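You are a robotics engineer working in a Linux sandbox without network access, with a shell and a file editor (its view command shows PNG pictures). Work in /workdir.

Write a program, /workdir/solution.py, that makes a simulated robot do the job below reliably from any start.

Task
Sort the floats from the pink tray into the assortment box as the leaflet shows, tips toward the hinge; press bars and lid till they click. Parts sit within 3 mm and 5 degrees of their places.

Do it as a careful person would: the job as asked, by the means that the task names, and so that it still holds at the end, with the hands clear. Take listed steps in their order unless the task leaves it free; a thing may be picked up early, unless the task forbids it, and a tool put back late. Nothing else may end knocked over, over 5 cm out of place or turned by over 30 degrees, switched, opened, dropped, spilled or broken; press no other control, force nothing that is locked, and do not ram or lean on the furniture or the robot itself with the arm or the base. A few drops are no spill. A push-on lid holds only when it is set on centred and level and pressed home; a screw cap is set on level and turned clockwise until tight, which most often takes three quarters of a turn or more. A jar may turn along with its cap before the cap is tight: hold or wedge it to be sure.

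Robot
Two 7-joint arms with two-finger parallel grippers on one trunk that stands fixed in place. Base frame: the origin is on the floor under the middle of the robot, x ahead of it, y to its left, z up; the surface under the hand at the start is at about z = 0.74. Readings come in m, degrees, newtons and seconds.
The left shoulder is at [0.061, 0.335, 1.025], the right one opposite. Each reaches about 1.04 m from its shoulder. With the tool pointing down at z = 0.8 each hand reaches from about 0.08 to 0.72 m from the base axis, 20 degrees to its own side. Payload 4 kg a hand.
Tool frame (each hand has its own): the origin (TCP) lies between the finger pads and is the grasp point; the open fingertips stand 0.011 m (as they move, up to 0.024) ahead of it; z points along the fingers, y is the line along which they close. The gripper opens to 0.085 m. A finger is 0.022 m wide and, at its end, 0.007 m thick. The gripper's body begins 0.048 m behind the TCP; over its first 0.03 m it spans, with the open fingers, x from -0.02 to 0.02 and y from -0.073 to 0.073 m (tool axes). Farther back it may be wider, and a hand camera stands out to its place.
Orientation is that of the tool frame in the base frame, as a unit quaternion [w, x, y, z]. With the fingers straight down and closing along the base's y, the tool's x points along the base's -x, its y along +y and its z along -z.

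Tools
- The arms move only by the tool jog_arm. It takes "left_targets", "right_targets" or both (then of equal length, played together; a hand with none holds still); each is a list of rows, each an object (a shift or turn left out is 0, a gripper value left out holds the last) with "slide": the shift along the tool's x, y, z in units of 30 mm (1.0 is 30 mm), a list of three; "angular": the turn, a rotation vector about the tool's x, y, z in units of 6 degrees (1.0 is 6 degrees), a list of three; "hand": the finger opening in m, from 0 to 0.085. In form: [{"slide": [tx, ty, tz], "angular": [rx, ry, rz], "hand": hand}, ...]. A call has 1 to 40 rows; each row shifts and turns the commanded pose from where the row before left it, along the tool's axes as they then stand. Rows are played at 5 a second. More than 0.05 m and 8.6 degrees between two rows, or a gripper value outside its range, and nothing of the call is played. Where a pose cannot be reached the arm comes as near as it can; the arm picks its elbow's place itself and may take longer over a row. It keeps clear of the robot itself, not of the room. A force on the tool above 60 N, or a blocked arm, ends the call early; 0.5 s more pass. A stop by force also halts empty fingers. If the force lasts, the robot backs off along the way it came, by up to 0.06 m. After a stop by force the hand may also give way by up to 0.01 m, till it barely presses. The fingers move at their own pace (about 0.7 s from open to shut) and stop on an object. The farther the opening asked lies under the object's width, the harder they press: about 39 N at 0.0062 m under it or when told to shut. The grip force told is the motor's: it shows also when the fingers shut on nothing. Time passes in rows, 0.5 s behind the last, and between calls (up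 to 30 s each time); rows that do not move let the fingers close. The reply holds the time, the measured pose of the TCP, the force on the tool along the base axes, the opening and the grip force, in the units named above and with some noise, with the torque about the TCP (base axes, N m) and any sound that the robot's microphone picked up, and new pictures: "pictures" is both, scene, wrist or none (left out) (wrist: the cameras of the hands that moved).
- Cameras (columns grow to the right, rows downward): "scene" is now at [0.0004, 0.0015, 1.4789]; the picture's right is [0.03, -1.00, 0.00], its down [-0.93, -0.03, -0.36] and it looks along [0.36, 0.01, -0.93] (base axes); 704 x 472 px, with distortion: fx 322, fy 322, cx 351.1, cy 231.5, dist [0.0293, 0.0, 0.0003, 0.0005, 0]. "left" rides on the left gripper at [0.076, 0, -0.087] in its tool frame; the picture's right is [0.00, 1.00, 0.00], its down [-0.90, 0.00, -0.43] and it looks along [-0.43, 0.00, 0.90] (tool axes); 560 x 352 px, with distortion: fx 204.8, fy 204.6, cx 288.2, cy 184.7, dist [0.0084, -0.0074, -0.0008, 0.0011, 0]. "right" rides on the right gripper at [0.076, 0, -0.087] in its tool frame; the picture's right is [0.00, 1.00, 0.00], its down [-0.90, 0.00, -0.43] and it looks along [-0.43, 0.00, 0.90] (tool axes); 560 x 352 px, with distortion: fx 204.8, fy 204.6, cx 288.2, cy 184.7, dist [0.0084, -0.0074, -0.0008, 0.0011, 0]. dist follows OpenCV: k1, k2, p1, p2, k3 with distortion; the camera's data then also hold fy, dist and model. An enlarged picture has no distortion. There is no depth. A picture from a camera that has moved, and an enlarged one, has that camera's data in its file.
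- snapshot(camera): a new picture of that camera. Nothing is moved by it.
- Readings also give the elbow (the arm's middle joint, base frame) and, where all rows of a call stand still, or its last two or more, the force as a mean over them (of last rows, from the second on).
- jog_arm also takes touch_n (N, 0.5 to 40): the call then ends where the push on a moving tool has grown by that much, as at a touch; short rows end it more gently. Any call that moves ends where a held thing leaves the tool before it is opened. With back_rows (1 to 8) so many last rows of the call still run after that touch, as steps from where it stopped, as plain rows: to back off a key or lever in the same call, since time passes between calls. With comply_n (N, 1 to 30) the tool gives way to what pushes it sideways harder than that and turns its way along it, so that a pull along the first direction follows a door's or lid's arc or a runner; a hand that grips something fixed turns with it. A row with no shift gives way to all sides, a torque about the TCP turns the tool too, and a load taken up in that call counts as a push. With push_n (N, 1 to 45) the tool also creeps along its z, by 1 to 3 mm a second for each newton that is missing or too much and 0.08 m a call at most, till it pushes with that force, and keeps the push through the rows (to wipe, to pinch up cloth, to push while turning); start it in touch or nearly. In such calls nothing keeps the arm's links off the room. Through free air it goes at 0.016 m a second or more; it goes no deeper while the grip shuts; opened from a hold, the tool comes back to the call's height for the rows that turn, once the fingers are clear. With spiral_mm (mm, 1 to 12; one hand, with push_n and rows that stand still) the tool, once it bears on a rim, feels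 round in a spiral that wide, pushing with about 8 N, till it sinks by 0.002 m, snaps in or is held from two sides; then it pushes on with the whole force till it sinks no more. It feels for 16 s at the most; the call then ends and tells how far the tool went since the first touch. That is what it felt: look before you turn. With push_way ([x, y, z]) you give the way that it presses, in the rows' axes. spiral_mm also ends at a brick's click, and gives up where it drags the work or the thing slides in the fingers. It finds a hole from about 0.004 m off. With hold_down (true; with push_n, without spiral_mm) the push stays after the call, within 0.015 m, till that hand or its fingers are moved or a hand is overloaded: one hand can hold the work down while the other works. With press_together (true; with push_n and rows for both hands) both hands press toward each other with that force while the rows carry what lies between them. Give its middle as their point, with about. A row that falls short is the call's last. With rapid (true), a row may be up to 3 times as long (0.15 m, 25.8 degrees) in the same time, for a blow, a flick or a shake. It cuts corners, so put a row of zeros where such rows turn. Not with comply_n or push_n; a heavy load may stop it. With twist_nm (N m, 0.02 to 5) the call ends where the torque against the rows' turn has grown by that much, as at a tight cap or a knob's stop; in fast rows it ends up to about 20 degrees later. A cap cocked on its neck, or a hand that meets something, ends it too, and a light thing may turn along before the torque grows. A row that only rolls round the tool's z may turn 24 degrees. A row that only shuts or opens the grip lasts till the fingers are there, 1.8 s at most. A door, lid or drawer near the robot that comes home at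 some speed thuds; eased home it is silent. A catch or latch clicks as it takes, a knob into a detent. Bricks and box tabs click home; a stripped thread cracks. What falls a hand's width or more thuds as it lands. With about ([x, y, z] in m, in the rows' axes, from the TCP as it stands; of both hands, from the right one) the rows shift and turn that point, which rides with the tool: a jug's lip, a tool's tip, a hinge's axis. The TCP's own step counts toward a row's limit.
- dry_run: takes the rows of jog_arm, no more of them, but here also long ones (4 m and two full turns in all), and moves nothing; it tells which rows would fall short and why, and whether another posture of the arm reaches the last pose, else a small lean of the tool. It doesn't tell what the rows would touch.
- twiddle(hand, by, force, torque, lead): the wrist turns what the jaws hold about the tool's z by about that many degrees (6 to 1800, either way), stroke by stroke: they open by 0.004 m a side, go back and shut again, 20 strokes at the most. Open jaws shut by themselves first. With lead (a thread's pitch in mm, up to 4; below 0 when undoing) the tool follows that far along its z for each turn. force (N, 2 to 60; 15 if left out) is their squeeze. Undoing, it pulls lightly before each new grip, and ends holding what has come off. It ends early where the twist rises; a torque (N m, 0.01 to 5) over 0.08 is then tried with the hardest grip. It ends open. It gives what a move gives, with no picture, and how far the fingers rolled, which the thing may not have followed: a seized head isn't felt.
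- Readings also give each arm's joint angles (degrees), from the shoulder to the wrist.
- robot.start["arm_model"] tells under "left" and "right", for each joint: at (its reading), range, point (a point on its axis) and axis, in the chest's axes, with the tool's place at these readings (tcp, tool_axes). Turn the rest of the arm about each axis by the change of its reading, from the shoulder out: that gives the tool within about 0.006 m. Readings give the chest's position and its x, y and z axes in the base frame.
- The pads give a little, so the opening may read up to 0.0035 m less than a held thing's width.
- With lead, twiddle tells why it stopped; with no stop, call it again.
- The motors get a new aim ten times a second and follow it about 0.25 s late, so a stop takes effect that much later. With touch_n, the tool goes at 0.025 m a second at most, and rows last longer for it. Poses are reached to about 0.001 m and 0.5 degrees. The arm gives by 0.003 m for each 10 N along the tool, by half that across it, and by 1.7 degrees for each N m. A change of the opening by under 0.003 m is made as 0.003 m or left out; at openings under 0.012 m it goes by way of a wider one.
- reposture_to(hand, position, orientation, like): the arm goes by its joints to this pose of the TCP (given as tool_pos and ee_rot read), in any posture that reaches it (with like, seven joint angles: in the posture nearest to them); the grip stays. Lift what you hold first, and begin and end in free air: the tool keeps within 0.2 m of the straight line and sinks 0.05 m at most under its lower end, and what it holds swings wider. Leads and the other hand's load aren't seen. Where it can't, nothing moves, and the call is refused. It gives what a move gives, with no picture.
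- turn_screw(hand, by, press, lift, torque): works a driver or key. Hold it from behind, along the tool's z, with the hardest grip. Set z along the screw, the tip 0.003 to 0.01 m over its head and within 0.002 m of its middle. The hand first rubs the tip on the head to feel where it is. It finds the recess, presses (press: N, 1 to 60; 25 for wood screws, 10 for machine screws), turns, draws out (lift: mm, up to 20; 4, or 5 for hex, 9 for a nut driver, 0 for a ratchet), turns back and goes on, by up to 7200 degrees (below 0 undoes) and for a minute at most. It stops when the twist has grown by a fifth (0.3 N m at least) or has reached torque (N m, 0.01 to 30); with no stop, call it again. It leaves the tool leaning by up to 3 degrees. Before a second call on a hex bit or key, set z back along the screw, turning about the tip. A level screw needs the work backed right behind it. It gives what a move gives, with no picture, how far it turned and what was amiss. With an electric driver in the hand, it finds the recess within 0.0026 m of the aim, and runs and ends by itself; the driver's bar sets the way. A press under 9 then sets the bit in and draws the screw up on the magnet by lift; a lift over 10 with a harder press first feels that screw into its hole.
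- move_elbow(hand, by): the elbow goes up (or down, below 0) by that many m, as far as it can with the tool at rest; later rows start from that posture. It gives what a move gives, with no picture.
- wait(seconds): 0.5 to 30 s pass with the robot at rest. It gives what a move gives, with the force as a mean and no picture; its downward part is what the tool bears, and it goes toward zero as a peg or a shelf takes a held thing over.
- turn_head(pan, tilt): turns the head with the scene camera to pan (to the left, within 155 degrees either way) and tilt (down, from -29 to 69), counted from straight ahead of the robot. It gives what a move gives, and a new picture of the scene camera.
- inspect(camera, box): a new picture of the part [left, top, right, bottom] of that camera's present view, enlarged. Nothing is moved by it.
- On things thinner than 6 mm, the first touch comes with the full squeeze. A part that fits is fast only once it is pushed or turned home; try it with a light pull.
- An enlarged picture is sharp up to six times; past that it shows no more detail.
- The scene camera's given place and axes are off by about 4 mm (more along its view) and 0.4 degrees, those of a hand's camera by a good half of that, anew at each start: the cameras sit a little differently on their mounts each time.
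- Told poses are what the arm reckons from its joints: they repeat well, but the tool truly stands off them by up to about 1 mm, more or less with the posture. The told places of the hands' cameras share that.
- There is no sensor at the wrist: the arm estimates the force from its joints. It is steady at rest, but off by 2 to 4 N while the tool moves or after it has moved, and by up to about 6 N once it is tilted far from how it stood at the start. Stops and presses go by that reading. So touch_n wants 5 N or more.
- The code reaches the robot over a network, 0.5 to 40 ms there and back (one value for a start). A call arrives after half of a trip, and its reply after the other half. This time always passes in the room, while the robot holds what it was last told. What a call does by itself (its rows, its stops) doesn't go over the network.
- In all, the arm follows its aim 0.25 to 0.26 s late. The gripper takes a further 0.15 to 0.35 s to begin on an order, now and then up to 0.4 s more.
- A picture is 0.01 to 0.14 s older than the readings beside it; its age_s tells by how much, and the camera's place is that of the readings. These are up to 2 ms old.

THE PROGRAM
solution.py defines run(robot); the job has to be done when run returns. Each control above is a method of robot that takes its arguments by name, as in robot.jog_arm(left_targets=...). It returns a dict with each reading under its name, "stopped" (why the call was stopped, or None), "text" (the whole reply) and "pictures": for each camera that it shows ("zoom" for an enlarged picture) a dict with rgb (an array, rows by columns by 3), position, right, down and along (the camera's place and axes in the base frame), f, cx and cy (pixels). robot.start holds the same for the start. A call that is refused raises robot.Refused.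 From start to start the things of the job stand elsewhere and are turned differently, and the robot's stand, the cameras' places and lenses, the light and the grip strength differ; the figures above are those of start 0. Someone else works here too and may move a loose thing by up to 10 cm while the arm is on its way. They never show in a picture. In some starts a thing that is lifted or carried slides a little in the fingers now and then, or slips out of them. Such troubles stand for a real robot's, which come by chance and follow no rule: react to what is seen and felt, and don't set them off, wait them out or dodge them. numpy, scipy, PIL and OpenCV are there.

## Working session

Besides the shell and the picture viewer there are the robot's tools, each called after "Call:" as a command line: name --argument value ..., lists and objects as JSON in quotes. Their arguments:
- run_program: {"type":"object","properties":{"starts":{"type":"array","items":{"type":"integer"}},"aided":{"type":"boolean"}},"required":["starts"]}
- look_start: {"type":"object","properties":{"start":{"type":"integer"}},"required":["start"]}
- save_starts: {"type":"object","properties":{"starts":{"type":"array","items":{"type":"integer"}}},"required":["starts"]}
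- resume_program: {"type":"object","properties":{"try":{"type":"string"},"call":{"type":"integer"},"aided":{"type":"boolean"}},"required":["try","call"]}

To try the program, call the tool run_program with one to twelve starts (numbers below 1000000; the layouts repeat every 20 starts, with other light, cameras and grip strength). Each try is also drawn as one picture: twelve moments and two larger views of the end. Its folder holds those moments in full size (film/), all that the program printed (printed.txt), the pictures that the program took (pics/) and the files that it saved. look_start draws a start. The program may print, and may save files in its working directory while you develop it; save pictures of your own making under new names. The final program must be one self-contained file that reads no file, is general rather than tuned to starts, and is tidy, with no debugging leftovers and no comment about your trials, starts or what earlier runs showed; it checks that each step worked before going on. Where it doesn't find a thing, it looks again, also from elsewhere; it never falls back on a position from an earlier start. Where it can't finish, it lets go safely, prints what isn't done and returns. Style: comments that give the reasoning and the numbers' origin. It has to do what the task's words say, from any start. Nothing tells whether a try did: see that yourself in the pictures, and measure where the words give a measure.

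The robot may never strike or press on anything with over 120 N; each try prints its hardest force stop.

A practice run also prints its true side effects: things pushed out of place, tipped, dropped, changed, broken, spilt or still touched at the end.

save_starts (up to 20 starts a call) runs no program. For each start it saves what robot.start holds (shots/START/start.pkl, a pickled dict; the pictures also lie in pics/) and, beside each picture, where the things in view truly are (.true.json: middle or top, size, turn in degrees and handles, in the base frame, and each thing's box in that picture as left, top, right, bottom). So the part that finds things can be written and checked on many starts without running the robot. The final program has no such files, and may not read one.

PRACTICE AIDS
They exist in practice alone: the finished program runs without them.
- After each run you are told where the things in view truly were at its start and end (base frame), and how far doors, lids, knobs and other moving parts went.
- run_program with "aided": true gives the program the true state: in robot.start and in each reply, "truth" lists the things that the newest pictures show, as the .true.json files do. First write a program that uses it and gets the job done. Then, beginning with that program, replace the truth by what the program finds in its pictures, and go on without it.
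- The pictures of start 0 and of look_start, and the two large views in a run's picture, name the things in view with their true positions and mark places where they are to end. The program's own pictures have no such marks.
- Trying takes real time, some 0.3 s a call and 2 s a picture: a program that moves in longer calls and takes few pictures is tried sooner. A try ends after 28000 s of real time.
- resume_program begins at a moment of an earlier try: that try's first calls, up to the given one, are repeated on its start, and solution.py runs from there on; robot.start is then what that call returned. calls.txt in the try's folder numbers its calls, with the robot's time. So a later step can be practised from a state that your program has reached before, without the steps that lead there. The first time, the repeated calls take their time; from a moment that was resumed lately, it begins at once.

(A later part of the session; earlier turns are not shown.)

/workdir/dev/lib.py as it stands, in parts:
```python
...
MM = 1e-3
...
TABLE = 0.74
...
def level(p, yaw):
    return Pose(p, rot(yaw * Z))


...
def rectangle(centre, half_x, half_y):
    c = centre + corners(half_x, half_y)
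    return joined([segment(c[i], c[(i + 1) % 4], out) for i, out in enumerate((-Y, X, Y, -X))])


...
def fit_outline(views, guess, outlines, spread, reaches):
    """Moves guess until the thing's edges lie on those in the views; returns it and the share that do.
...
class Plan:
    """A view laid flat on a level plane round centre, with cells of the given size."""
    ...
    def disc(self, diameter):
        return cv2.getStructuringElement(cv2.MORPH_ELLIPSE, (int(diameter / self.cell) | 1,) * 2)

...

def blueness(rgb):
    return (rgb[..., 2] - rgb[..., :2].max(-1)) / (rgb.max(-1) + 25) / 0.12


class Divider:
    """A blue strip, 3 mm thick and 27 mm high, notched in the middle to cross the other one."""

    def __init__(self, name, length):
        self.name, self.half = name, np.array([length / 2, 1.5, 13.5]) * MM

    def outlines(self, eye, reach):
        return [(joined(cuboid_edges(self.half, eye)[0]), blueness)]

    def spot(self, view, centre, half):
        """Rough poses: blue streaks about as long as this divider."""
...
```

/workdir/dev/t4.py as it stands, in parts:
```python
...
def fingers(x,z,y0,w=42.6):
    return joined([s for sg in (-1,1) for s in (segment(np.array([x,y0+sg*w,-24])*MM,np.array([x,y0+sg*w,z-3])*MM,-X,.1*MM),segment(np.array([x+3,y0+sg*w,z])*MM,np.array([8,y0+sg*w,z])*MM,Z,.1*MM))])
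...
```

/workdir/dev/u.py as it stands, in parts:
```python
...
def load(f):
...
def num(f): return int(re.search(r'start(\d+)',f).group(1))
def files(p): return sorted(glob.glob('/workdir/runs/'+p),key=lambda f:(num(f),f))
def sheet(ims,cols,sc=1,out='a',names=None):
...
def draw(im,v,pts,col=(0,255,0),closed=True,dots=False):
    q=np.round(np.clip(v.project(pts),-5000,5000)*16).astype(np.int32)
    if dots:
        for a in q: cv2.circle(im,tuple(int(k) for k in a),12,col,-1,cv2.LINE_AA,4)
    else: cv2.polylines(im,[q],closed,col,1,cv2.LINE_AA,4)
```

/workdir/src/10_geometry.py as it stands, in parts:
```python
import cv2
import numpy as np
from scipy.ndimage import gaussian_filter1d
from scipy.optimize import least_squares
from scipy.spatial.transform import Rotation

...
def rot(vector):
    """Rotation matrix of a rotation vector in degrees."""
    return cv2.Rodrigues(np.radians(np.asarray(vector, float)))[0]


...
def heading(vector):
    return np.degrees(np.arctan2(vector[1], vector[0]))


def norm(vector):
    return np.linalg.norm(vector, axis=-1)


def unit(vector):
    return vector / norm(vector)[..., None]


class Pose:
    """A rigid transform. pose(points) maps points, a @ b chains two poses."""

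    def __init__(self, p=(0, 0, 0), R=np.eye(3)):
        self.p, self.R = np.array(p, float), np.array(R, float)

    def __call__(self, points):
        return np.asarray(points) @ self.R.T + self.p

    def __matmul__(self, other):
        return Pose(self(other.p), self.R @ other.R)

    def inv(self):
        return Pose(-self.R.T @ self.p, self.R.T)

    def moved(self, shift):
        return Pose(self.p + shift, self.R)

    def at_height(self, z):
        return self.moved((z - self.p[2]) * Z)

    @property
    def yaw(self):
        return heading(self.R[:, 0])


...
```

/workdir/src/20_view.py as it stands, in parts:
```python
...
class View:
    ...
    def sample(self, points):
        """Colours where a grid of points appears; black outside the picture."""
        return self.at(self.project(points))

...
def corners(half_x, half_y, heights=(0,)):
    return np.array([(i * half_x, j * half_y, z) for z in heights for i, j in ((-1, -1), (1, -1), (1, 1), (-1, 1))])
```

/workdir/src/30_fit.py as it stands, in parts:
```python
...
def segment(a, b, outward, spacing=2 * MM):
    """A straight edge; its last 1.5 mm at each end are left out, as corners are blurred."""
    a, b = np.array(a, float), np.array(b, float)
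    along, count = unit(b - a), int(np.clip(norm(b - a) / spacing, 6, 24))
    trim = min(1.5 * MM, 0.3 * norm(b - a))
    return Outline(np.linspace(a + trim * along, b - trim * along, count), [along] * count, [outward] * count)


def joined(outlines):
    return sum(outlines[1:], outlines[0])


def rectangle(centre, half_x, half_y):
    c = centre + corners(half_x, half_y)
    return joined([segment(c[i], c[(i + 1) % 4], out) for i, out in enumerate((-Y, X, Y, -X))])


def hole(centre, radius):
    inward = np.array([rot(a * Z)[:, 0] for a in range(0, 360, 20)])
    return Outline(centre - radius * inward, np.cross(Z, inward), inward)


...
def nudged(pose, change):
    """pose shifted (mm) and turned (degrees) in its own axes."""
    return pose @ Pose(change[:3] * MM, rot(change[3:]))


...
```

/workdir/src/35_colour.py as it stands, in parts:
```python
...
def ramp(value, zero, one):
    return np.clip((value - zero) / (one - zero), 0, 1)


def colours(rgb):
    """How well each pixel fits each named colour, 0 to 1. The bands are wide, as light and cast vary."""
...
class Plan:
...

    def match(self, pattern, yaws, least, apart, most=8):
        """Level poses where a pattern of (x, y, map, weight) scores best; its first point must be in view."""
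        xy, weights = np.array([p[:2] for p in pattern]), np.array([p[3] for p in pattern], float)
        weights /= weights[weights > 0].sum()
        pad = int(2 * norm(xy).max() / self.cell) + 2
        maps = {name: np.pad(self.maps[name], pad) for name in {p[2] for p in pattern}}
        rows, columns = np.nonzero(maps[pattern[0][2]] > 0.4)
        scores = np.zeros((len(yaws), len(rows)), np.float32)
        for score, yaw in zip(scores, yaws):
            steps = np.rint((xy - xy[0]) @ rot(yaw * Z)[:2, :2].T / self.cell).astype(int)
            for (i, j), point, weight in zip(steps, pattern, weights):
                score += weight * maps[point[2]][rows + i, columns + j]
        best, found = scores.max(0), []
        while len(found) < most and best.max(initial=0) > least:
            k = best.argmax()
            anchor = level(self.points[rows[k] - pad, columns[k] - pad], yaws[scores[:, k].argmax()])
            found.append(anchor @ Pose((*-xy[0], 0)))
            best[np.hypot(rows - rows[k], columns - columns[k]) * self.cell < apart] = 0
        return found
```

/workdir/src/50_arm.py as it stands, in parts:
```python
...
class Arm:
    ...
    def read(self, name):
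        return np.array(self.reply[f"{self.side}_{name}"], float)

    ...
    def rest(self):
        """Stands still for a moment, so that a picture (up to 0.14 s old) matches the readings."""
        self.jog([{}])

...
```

View /workdir/pics/a.png

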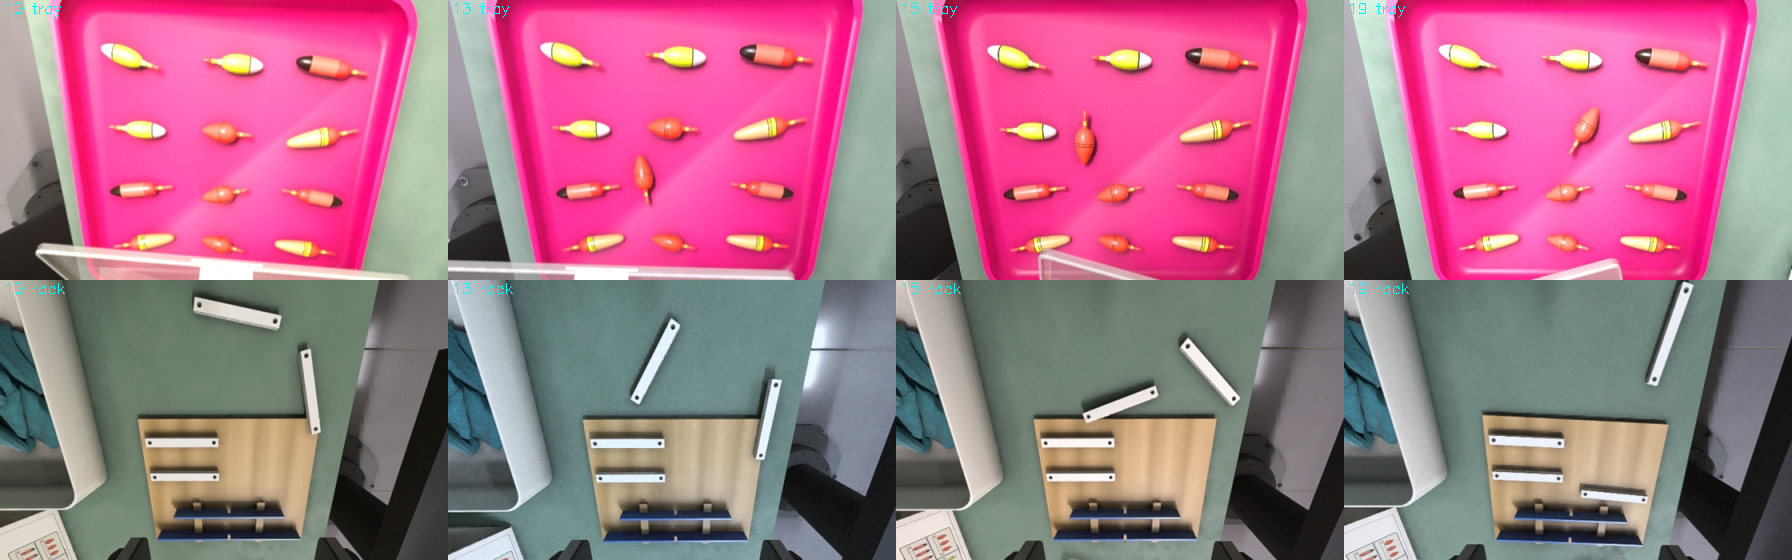

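```bash
cd /workdir/dev; cat > t9.py <<'E'
from u import *
def pinkness(rgb):
    return (rgb[..., 0] - rgb[..., 1]) / (rgb.max(-1) + 25) / 0.15
TRAY_HALF=(.1495,.123)
def spot_tray(view, centre, half):
    plan = Plan(view, centre + 0.014 * Z, half, 3 * MM)
    mask = cv2.morphologyEx(np.uint8(plan.maps["magenta"] > 0.3), cv2.MORPH_CLOSE, plan.disc(0.02))
    for contour in cv2.findContours(mask, cv2.RETR_EXTERNAL, cv2.CHAIN_APPROX_NONE)[0]:
        if cv2.contourArea(contour) * plan.cell ** 2 > 0.03:
            xy=plan.points[contour[:, 0, 1], contour[:, 0, 0], :2]
            middle, size, angle = cv2.minAreaRect(np.float32(xy))
            return level((*middle, TABLE+.014), angle + 90 * (size[0] < size[1])),size
ims=[]
for f in files('007*/scene2.pkl'):
    v=load(f); plan=Plan(v,np.array([.55,-.35,TABLE]),(.3,.25),4*MM)
    r,g,b=cv2.split(cv2.blur(plan.rgb,(3,3))+1); green=(g-r)/g
    table=np.percentile(green[g>2],80)
    st=np.ptp([r,g,b],axis=0)/np.max([r,g,b],0)
    mask=np.uint8((green<table/2)&(st<.25)&(g>50)); mask=cv2.morphologyEx(mask,cv2.MORPH_OPEN,plan.disc(.045))
    im=v.rgb.astype(np.uint8).copy()
    for c in cv2.findContours(mask, cv2.RETR_EXTERNAL, cv2.CHAIN_APPROX_NONE)[0]: draw(im,v,plan.points[c[:,0,1],c[:,0,0]],(255,0,0))
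    ims.append(im)
    v=load(f.replace('scene2','scene0')); p,size=spot_tray(v,np.array([.47,.36,TABLE]),(.3,.28))
    E=lambda *_:[(rectangle(0*Z,*TRAY_HALF),pinkness)]
    q,s=fit_outline([v],p,E,(20,20,1,.1,.1,8),(25,12,6,4)); v2=load(f.replace('scene2','tray')); q2,s2=fit_outline([v2],q,E,(20,20,1,.1,.1,8),(15,12,6,4))
    print(num(f),round(table,2),p.p/MM,round(p.yaw),np.array(size)/MM,q.p/MM,round(q.yaw),round(s,2),q2.p/MM,round(q2.yaw),round(s2,2))
sheet(ims,4,.6)
E
python3 t9.py
```

```text
0 0.18 [434. 365. 754.] 180 [270. 294.] [436.33 357.26 751.9 ] 180 0.47 [438.35 358.25 757.05] -180 0.46
1 0.16 [537.5 315.5 754. ] 0 [297. 267.] [537.52 327.33 753.01] 1 0.66 [537.61 329.52 758.65] 0 0.53
2 0.23 [489.5 374.  754. ] 180 [270. 297.] [487.98 360.74 755.42] -180 0.67 [489.17 360.97 756.8 ] -180 0.46
3 0.15 [438.5 362.  754. ] 180 [270. 297.] [438.05 348.96 755.42] -180 0.64 [432.97 349.09 753.05] -180 0.46
4 0.14 [542.  327.5 754. ] 180 [273. 300.] [539.11 341.68 756.22] -180 0.65 [536.81 347.88 756.17] 180 0.41
7 0.18 [542.  318.5 754. ] 180 [273. 300.] [539.55 332.6  756.54] 180 0.66 [537.44 328.63 756.14] -180 0.53
8 0.23 [491.28 271.89 754.  ] 176 [274.68 300.54] [490.36 284.77 756.34] 176 0.66 [484.87 279.66 758.43] 177 0.51
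10 0.15 [490.57 287.74 754.  ] 178 [278.33 308.4 ] [485.96 281.71 754.06] 178 0.25 [478.12 293.59 755.7 ] 178 0.46
13 0.18 [543.5 321.5 754. ] 180 [267. 297.] [543.41 310.14 753.69] -180 0.66 [539.27 311.44 756.13] -180 0.32
14 0.12 [393.5 311.  754. ] 180 [270. 297.] [392.49 323.16 755.58] -180 0.66 [392.01 326.98 754.33] 180 0.53
15 0.13 [540.5 266.  754. ] 180 [270. 297.] [542.07 253.87 753.71] 180 0.65 [535.33 258.87 758.05] 180 0.47
19 0.18 [501.5 323.  754. ] 180 [276. 303.] [498.24 329.79 754.43] 180 0.26 [488.37 329.51 756.54] 180 0.55
```

View /workdir/pics/a.png

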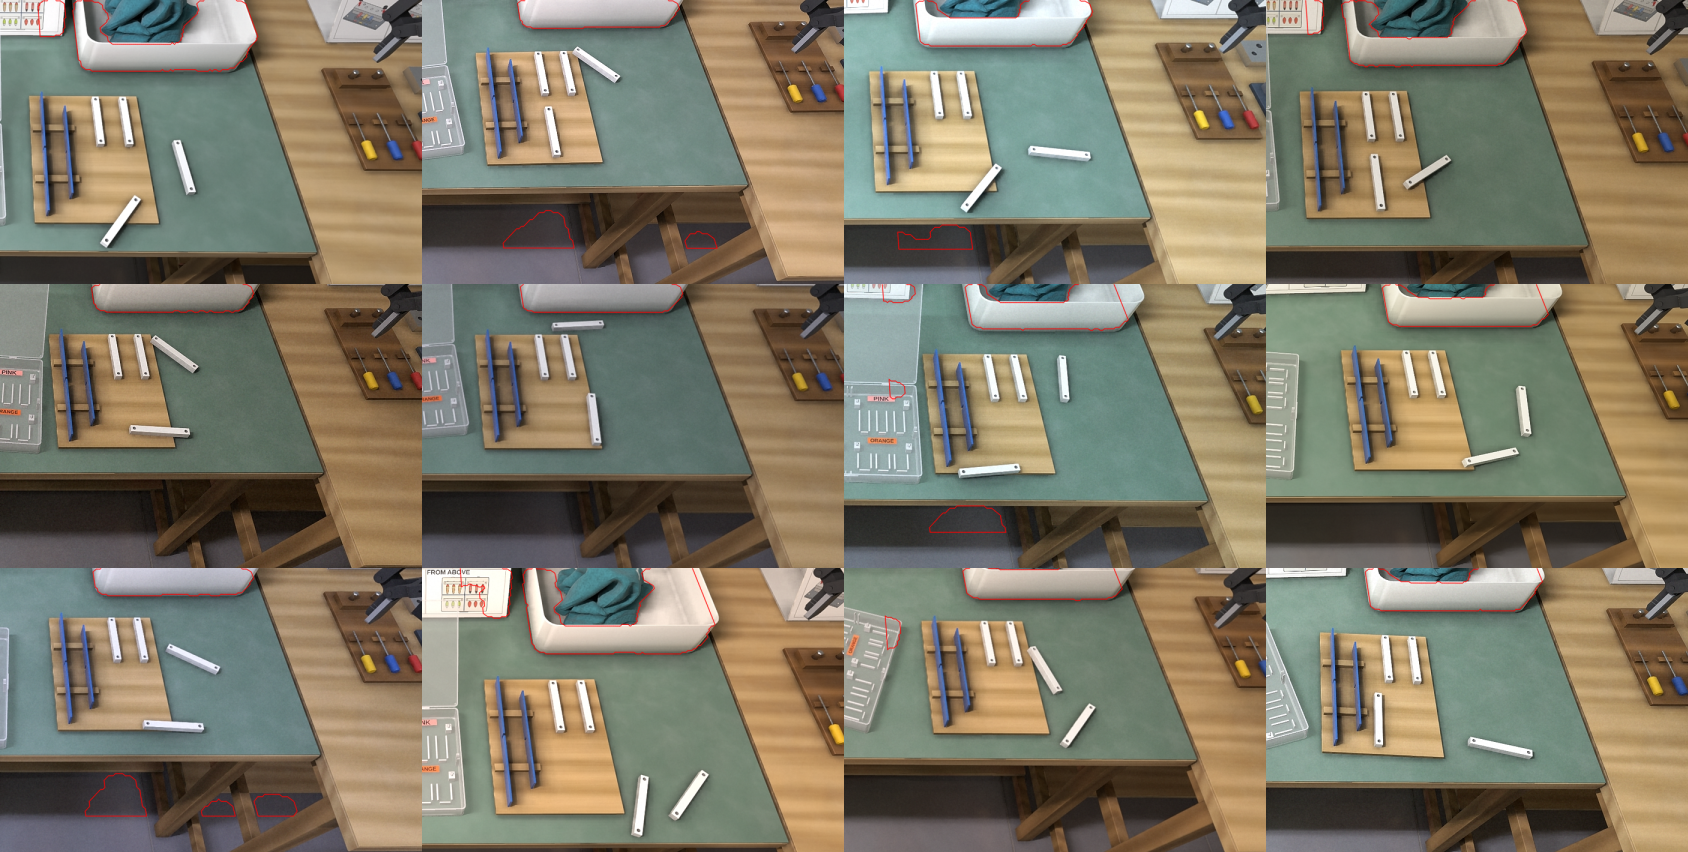

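```bash
cd /workdir; mkdir -p old && cp -r src old/src1; python3 - <<'E'
p='src/10_geometry.py'; s=open(p).read()
s=s.replace("import cv2\n","from collections import Counter, namedtuple\nfrom itertools import product\n\nimport cv2\n").replace("from scipy.optimize import least_squares\n","")
s=s.replace('''    @property
    def yaw(self):''','''    def turned(self, vector):
        """Turned about its own axes by a rotation vector in degrees."""
        return Pose(self.p, self.R @ rot(vector))

    def backed(self, distance):
        """A tool pose drawn back along the fingers."""
        return self.moved(-distance * self.R[:, 2])

    @property
    def yaw(self):''')
open(p,'w').write(s)
p='src/20_view.py'; s=open(p).read()
s+='''

def wall(outline, heights):
    """Points 4 mm apart round a closed outline, repeated at each of the heights above it."""
    ring = [np.linspace(a, b, int(norm(b - a) / (4 * MM)) + 1, endpoint=False)
            for a, b in zip(outline, np.roll(outline, -1, 0))]
    return np.concatenate([np.concatenate(ring) + z * Z for z in heights])
'''
open(p,'w').write(s)
p='src/30_fit.py'; s=open(p).read()
s+='''

def blueness(rgb):
    return (rgb[..., 2] - rgb[..., :2].max(-1)) / (rgb.max(-1) + 25) / 0.12


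def pinkness(rgb):
    return (rgb[..., 0] - rgb[..., 1]) / (rgb.max(-1) + 25) / 0.15


def sameness(rgb):
    """For a thing that may be brighter or darker than its ground: likeness to the innermost sample."""
    return -norm(rgb - rgb[:, :1]) / 16
'''
open(p,'w').write(s)
E
cat > src/40_parts.py <<'E'


# ---------------------------------------------------------------- the parts
# Sizes are measured on the parts. Each frame sits in the part's middle, x along it, z up.
# A part's holds are (place along it in mm, turn of the hand about z), best first; its bite is how far
# the fingertips reach below its top; its squeeze is the opening asked for to hold it.

Thing = namedtuple("Thing", "part pose score")


def best(things):
    return max(things, key=lambda thing: thing.score)


class Block:
    """A cuboid part. One that stands the right way up has a twin, fallen, for when it lies on its side."""

    tilt, squeeze, turns, sure = 0, 0, (0, 180), 0.5

    def __init__(self, name, size, bite, holds, upright=True):
        self.name, self.half, self.bite = name, np.array(size) / 2 * MM, bite * MM
        self.holds = [(sign * along, turn) for along in holds for sign, turn in ((1, 0), (-1, 180))]
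        self.surface = wall(corners(*self.half[:2]), (0, self.half[2]))
        # A fallen part is taken well off its middle, which leaves room for the other hand.
        self.fallen = upright and type(self)(name, (size[0], size[2], size[1]), 8, (38, -38), False)

    def edges(self, eye):
        """The outer outline seen from eye, and the rim of the top face inside that outline."""
        outer, inner, axes, half = [], [], np.eye(3), self.half
        for (a, b, c), i, j in product(((0, 1, 2), (1, 0, 2), (2, 0, 1)), (-1, 1), (-1, 1)):
            middle = i * half[b] * axes[b] + j * half[c] * axes[c]
            ends = middle - half[a] * axes[a], middle + half[a] * axes[a]
            sees_b, sees_c = i * eye[b] > half[b], j * eye[c] > half[c]
            if sees_b != sees_c and abs(unit(eye - middle)[a]) < 0.9:
                outer.append(segment(*ends, i * axes[b] + j * axes[c]))
            elif sees_b and sees_c and c == 2 and j == 1:
                inner.append(segment(*ends, i * axes[b]))
        return outer, inner

    def fit(self, views, guess, spread):
        reaches = [reach for reach in (12, 6, 3, 1.5, 0.8) if reach <= 2 * max(spread[:3])]
        return best(Thing(self, *fit_outline(views, guess, partial(self.outlines, measure), spread, reaches))
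                    for measure in self.measures)


class Divider(Block):
    """A blue strip, notched in the middle to cross the other one."""

    measures = (blueness,)

    def outlines(self, measure, eye, reach):
        return [(joined(self.edges(eye)[0]), measure)]

    def find(self, view, centre, half):
        """Looks for blue streaks about as long as this divider, standing or lying."""
        plan = Plan(view, centre + 0.015 * Z, half, MM)
        mask = cv2.morphologyEx(np.uint8(plan.maps["blue"] > 0.5), cv2.MORPH_CLOSE, plan.disc(7 * MM))
        for points in plan.contours(mask, 100):
            axis = np.linalg.eigh(np.cov(points.T))[1][:, -1]
            if abs(np.ptp(points @ axis) / (2 * self.half[0]) - 1.04) < 0.15:
                rough = level((points.max(0) + points.min(0)) / 2, heading(axis))
                standing = self.fit([view], rough.moved(4 * MM * Z), (6, 6, 4, 1, 2, 3))
                lying = self.fallen.fit([view], rough.moved(-8 * MM * Z), (6, 6, 6, 4, 2, 3))
                yield best([standing, lying])

    def top_side(self, view, pose):
        """Which way along y a fallen divider's top lies: only the long one has its notch there."""
        blue = blueness(view.sample(pose([[(0, side * y * MM, 0) for y in range(5, 12)] for side in (1, -1)])))
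        return 1 if (blue[0].mean() < blue[1].mean()) == (self.name == LONG.name) else -1


class Bar(Block):
    """A white keeper bar with a 5 mm hole right through it near each end."""

    measures = (brightness, sameness)
    holes = np.array([(-43.75, 0, 6), (43.75, 0, 6)]) * MM

    def outlines(self, measure, eye, reach):
        outer, inner = self.edges(eye)
        details = inner + [hole(c, 2.5 * MM) for c in self.holes if self.fallen]
        return [(joined(outer), measure)] + [(detail, brightness) for detail in details if reach < 2]

    def holes_show(self, view, pose):
        rims = np.array([hole(c, 1.5 * MM).points for c in self.holes])
        dark = np.percentile(view.sample(pose(rims)).min(-1), 30, axis=1)
        face = np.median(view.sample(pose(rims * (0.85, 1, 1))).min(-1), axis=1)
        return np.any(dark < 0.65 * face)

    def find(self, view, centre, half):
        """Looks for bright things wider than the box's thin rims and narrower than tub or leaflet."""
        plan = Plan(view, centre + 0.012 * Z, half, 1.5 * MM)
        grey = cv2.morphologyEx(plan.rgb.min(-1), cv2.MORPH_OPEN, plan.disc(7 * MM))
        ground = cv2.morphologyEx(grey, cv2.MORPH_OPEN, plan.disc(45 * MM))
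        plan.maps["bar"] = ramp(grey - ground, 20, 60) * plan.maps["white"]
        pattern = [(x * MM, y * MM, "bar", weight) for y, weight in ((0, 1), (-3, 1), (3, 1), (-15, -0.7), (15, -0.7))
                   for x in (0, -12, 12, -24, 24, -36, 36, -42, 42, -47, 47)]
        pattern += [(s * x * MM, y * MM, "bar", -0.7) for x in (52, 56, 60, 66) for s in (-1, 1) for y in (-3, 0, 3)]
        for rough in plan.match(pattern, np.arange(0, 180, 3), 0.65, 0.02):
            bar = self.fit([view], rough, (6, 4, 4, 0.5, 5, 4))
            yield bar if self.holes_show(view, bar.pose) else self.fallen.fit([view], bar.pose, (2, 2, 2, 0.5, 3, 2))

    def top_side(self, view, pose):
        return 1


class Float:
    """A kind of float: a turned body with coloured bands; its x points to the tip."""

    turns, sure = (0,), 0.58

    def __init__(self, name, profile, bands, belly, tilt):
        s, r = np.array(profile, float).T
        self.name, self.belly, self.tilt = name, belly * MM, tilt
        self.radius, self.half = r.max() * MM, np.array([s[-1], r.max(), r.max()]) * MM
        # Held at the belly, a little below its widest line; 3 mm of squeeze give about 20 N.
        self.holds = [(belly, 180), (belly, 0)]
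        self.bite, self.squeeze = self.radius + 3.5 * MM, 2 * self.radius - 3 * MM
        run = np.r_[0, np.cumsum(np.hypot(np.diff(s), np.diff(r)))]
        s, r = (np.interp(np.arange(0.4, run[-1], 0.9), run, a) for a in (s, r))
        self.s, self.r = s * MM, r * MM
        self.normal = unit(np.c_[-np.gradient(r), np.gradient(s)])
        self.colour = np.array([next(c for end, c in bands if v < end) for v in s])
        self.surface = np.concatenate([np.outer(self.s, X)[::4] + np.outer(self.r, way)[::4] for way in (-Y, Z, Y)])

    def skin(self, eye):
        """Points on the side that faces eye and just beyond its outline, with their colours and signs."""
        sight = unit(eye)
        facing = unit(sight * (0, 1, 1))
        cosine = -self.normal[:, 0] * sight[0] / (self.normal[:, 1] * (facing @ sight))
        limb, points, names, signs = np.arccos(np.clip(cosine, -1, 1)), [], [], []
        for share, lift, sign in ((0.3, 0, 1), (1, -0.6 * MM, 1), (1, 0.7 * MM, -1), (1, 1.8 * MM, -0.5)):
            keep = np.abs(cosine) < 1 if share == 1 else cosine < 0.7
            for angle in (share * limb[:, None], -share * limb[:, None]):
                radial = np.cos(angle) * facing + np.sin(angle) * np.cross(X, facing)
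                s, r = (np.c_[self.s, self.r] + lift * self.normal).T
                points.append((s[:, None] * X + r[:, None] * radial)[keep])
                names.append(self.colour[keep])
                signs.append(np.full(keep.sum(), sign))
        return np.concatenate(points), np.concatenate(names), np.concatenate(signs)

    def likeness(self, view, poses):
        """For each pose, how well the colours fit inside the outline and end at it: 1 at best."""
        points, names, signs = self.skin(poses[0].inv()(view.pose.p))
        maps = colours(view.sample(np.array([pose(points) for pose in poses])))
        # White and black also occur round a float, in the box and in shadows, so they count inside only.
        signs = np.where(np.isin(names, ("white", "black")), np.maximum(signs, 0), signs)
        return sum(maps[name] @ (signs * (names == name)) for name in set(names)) / (signs > 0).sum()

    def fit(self, views, guess, spread):
        """Climbs from guess to the best likeness; spread as in fit_outline, but rolling changes nothing."""
        spread, random = np.multiply(spread, (1, 1, 1, 0, 1, 1)), np.random.default_rng(0)
        mean, scatter = np.zeros(6), np.eye(6)
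        for _ in range(9):
            trials = np.r_[[mean], random.multivariate_normal(mean, scatter, 70)]
            poses = [nudged(guess, trial * spread) for trial in trials]
            scores = np.mean([self.likeness(view, poses) for view in views], 0)
            elite = trials[np.argsort(scores - 0.004 * (trials ** 2).sum(1))[-12:]]
            scatter = 0.7 * (elite - mean).T @ (elite - mean) / len(elite) + 0.15 * scatter
            mean = elite.mean(0)
        return Thing(self, nudged(guess, mean * spread), scores.max())

    def lying(self, place, floor):
        """Its pose at rest on a floor of that height: on the belly, the tip a little raised."""
        belly = level(place(self.belly * X), place.yaw).at_height(floor + self.radius)
        return belly.turned(-self.tilt * Y) @ Pose(-self.belly * X)

    def spot(self, plan):
        order = sorted(range(1, len(self.s) - 1, 3), key=lambda k: abs(self.s[k] - self.belly - 6 * MM))
        pattern = [(self.s[k], side * (share * self.r[k] + out), self.colour[k], weight)
                   for share, out, weight in ((0.55, 0, 1), (1.2, 2.5 * MM, -0.5)) for k in order for side in (-1, 1)
                   if weight > 0 or self.colour[k] in ("red", "yellow")]
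        return plan.match(pattern, np.arange(0, 360, 6), 0.42, 0.012, 12)


# Profile as (place, radius) and bands as (end, colour) in mm; then the belly's place and the tilt at rest.
FLOATS = [
    Float("wooden float", [(-32.6, 0), (-31.5, 2.3), (-29, 3.7), (-22.5, 5.1), (-2.5, 7.3), (2.5, 7.6), (6.5, 7.3),
                           (10, 6), (13, 4.2), (15.3, 1.6), (31.6, 1.6), (32.6, 0)],
          [(-1, "tan"), (5.8, "yellow"), (17.5, "red"), (22.3, "yellow"), (99, "red")], 2.5, 4),
    Float("pink float", [(-32, 0), (-31, 2.3), (-27, 4.3), (-22, 5.6), (-18.5, 6.2), (7, 6.2), (11, 5.4), (14, 3.8),
                         (15.8, 1.6), (31, 1.6), (32, 0)],
          [(-18.7, "black"), (18.2, "red"), (22.2, "yellow"), (99, "red")], -4, 0),
    Float("lime float", [(-25.6, 0), (-24.5, 2.2), (-20, 4.6), (-15, 6), (-10, 6.6), (-5, 6.7), (0, 6.2), (5, 4.9),
                         (8.5, 3), (10, 1.6), (24.6, 1.5), (25.6, 0)],
          [(-15, "white"), (10, "yellow"), (12.7, "white"), (18.7, "yellow"), (99, "red")], -6, 4),
    Float("orange float", [(-23.2, 0), (-22, 1.8), (-16, 5), (-11, 7), (-6, 8.2), (-2.5, 8.5), (2, 7.8), (6, 5.6),
                           (9, 1.6), (22.2, 1.6), (23.2, 0)],
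          [(11.2, "red"), (14.5, "yellow"), (99, "red")], -2.5, 7),
]
# The dividers are held beside the notch; a bar no deeper than lets the fingertips pass over the floats.
LONG = Divider("long divider", (229, 3, 27), 12, (30, 60))
SHORT = Divider("short divider", (169, 3, 27), 12, (-22, 44, 22))
BAR = Bar("keeper bar", (100, 12, 12), 6.7, (0, -15, 15, -30, 30))


def find_floats(view, centre, half):
    """The floats round centre. Of two fits that share much of their length only the better one counts."""
    plan, found = Plan(view, centre + 0.01 * Z, half, MM), []
    fits = [kind.fit([view], kind.lying(place, centre[2] + 3 * MM), (2, 1.5, 0, 0, 0, 4))
            for kind in FLOATS for place in kind.spot(plan)]

    def spine(thing):
        return thing.pose(thing.part.s[::4, None] * X)

    for thing in sorted(fits, key=lambda fit: -fit.score):
        shared = [np.mean(norm(spine(thing)[:, None] - spine(other)).min(1) < 5 * MM) for other in found]
        if max(shared, default=0) < 0.35:
            found.append(thing)
    return found


def find_blocks(view, centre, half):
    return [thing for part in (LONG, SHORT, BAR) for thing in part.find(view, centre, half)]
E
cat > src/45_box.py <<'E'


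# ---------------------------------------------------------------- box, tray and surroundings
# The box's frame lies in the middle of its floor, x along the hinge, y toward it.

FLOOR = TABLE + 2.8 * MM
BOX_HALF, RIM = np.array([117.5, 88]) * MM, 31.5 * MM
# The four sections in the order of FLOATS, as the leaflet and the printed labels have them.
SECTIONS = np.array([(-58.25, 43.25, 0), (58.25, 43.25, 0), (-58.25, -43.25, 0), (58.25, -43.25, 0)]) * MM
LABELS = SECTIONS + np.array([0, 34.3, 1.4]) * MM
LABEL_EDGES = [rectangle(centre, 25 * MM, 5.5 * MM, 5 * MM) for centre in LABELS]

# Where the parts belong, in the leaflet's order. Cradles lie 31 mm apart; a float's butt is at the end stop.
Place = namedtuple("Place", "part pose")
CRADLES = [Place(kind, kind.lying(level((section[0] + x * MM, y * MM, 0), 90), 0))
           for kind, section, y in zip(FLOATS, SECTIONS, (37.6, 37.6, -45.1, -44.8)) for x in (-31, 0, 31)]
KEEPERS = [Place(BAR, Pose(section + np.array([0, 17.8, 19]) * MM)) for section in SECTIONS]
PLACES = [Place(LONG, Pose(LONG.half[2] * Z)), Place(SHORT, level(SHORT.half[2] * Z, 90))] + CRADLES + KEEPERS

LID_LENGTH, LID_OPEN = 0.178, 135


def lid_pose(angle):
    """The lid in the box's frame; it reaches from the hinge along its -y."""
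    return Pose((0, 90.5 * MM, 32 * MM), rot(-angle * X))


BOX_POINTS = np.concatenate([wall(corners(*BOX_HALF), np.linspace(0, RIM, 4))]
                            + [keeper.pose(pin * X + corners(2 * MM, 2 * MM, [MM]))
                               for keeper in KEEPERS for pin in Bar.holes])
LID_POINTS = lid_pose(LID_OPEN)(list(product(np.linspace(-0.119, 0.119, 35), np.linspace(-LID_LENGTH, 0, 26),
                                             (0, 7 * MM))))

TRAY_HALF, TRAY_RIM, TRAY_FLOOR = np.array([0.149, 0.135]), TABLE + 15 * MM, TABLE + 4 * MM


def spot_box(view, centre, half):
    """Rough poses of the box, from the pattern of its four coloured labels."""
    plan = Plan(view, centre + 4 * MM * Z, half, 2 * MM)
    plan.maps = {name: cv2.dilate(m, plan.disc(6 * MM)) for name, m in plan.maps.items()}
    pattern = [(*(label[:2] + np.array([x, y]) * MM), colour, weight)
               for label, colour in zip(LABELS[[2, 0, 1, 3]], ("yellow", "tan", "red", "red"))
               for x, y, weight in [(x, y, 1) for x in (0, -11, 11, -23, 23) for y in (-4, 4)]
               + [(x, y, -1) for x, y in ((-33, 0), (33, 0), (-15, -14), (15, -14), (-15, 14), (15, 14))]]
    return [pose.at_height(FLOOR) for pose in plan.match(pattern, np.arange(0, 360, 2), 0.35, 0.02, 3)]


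def fit_box(view, guess, height_spread=1):
    """The box by its labels' edges. The score counts the labels that fit; hand or glare may hide some."""
    def fit(edges, start, spread, reaches):
        return fit_outline([view], start, lambda *_: [(edges, colourfulness)], spread, reaches)

    pose, _ = fit(joined(LABEL_EDGES), guess, (5, 5, height_spread, 0.2, 0.2, 2), (5, 2.5, 1.2, 0.8))
    shares = np.array([fit(edges, pose, np.zeros(6), [1.5])[1] for edges in LABEL_EDGES])
    return Thing(None, level(pose.p, pose.yaw).at_height(FLOOR), ramp(shares, 0.45, 0.9).sum())


def find_tray(view, centre, half):
    """The tray's pose at the height of its rim, or None."""
    plan = Plan(view, centre + (TRAY_RIM - TABLE) * Z, half, 3 * MM)
    mask = cv2.morphologyEx(np.uint8(plan.maps["magenta"] > 0.3), cv2.MORPH_CLOSE, plan.disc(0.02))
    for points in plan.contours(mask, 250):
        middle, size, angle = cv2.minAreaRect(np.float32(points[:, :2]))
        rough = level((*middle, TRAY_RIM), angle + 90 * (size[0] < size[1]))
        pose, share = fit_outline([view], rough, lambda *_: [(rectangle(0 * Z, *TRAY_HALF), pinkness)],
                                  (20, 20, 2, 0.1, 0.1, 8), (25, 12, 6))
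        if share > 0.45:
            return level(pose.p, pose.yaw).at_height(TRAY_RIM)
    return None


def find_tall(view, centre, half):
    """The outlines of large pale things on the green table, as walls of the white tub's height."""
    plan = Plan(view, centre, half, 6 * MM)
    rgb = cv2.blur(plan.rgb, (3, 3)) + 1
    green, lit = 1 - rgb[..., 0] / rgb[..., 1], rgb[..., 1] > 50
    pale = lit & (green < np.percentile(green[lit], 80) / 2) & (np.ptp(rgb, axis=-1) < rgb.max(-1) / 4)
    mask = cv2.morphologyEx(np.uint8(pale), cv2.MORPH_OPEN, plan.disc(0.045))
    return [points + z * Z for points in plan.contours(mask, 20) for z in np.linspace(0, 0.1, 9)]


def within(frame, half, point):
    return bool(np.all(np.abs(frame.inv()(point)[:2]) < half))
E
python3 - <<'E'
p='/workdir/src/10_geometry.py'; s=open(p).read()
s=s.replace("from itertools","from functools import partial\nfrom itertools"); open(p,'w').write(s)
p='/workdir/src/30_fit.py'; s=open(p).read()
s=s.replace("def rectangle(centre, half_x, half_y):","def rectangle(centre, half_x, half_y, spacing=2 * MM):").replace("c[(i + 1) % 4], out)","c[(i + 1) % 4], out, spacing)"); open(p,'w').write(s)
p='/workdir/src/35_colour.py'; s=open(p).read()
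s=s.replace('''    def match(''','''    def contours(self, mask, least):
        """The outlines of the mask's patches that are at least so many cells round."""
        found = cv2.findContours(mask, cv2.RETR_EXTERNAL, cv2.CHAIN_APPROX_NONE)[0]
        return [self.points[c[:, 0, 1], c[:, 0, 0]] for c in found if len(c) >= least]

    def match('''); open(p,'w').write(s)
E
grep -h -i -E "heard|snap|click" runs/010_start3/printed.txt | head -8 | cut -c1-260
```

```text
   jog r 6 {'push_n': 30} t395 [315.4  85.5 804.6] w0.0 g 27.8 F [-4.4 -4.9 31.3]  {'heard': 'click'}
lid 30 (-2.0 -1.5 -3.7|0.3 -0.3 0.1) heard: click
```

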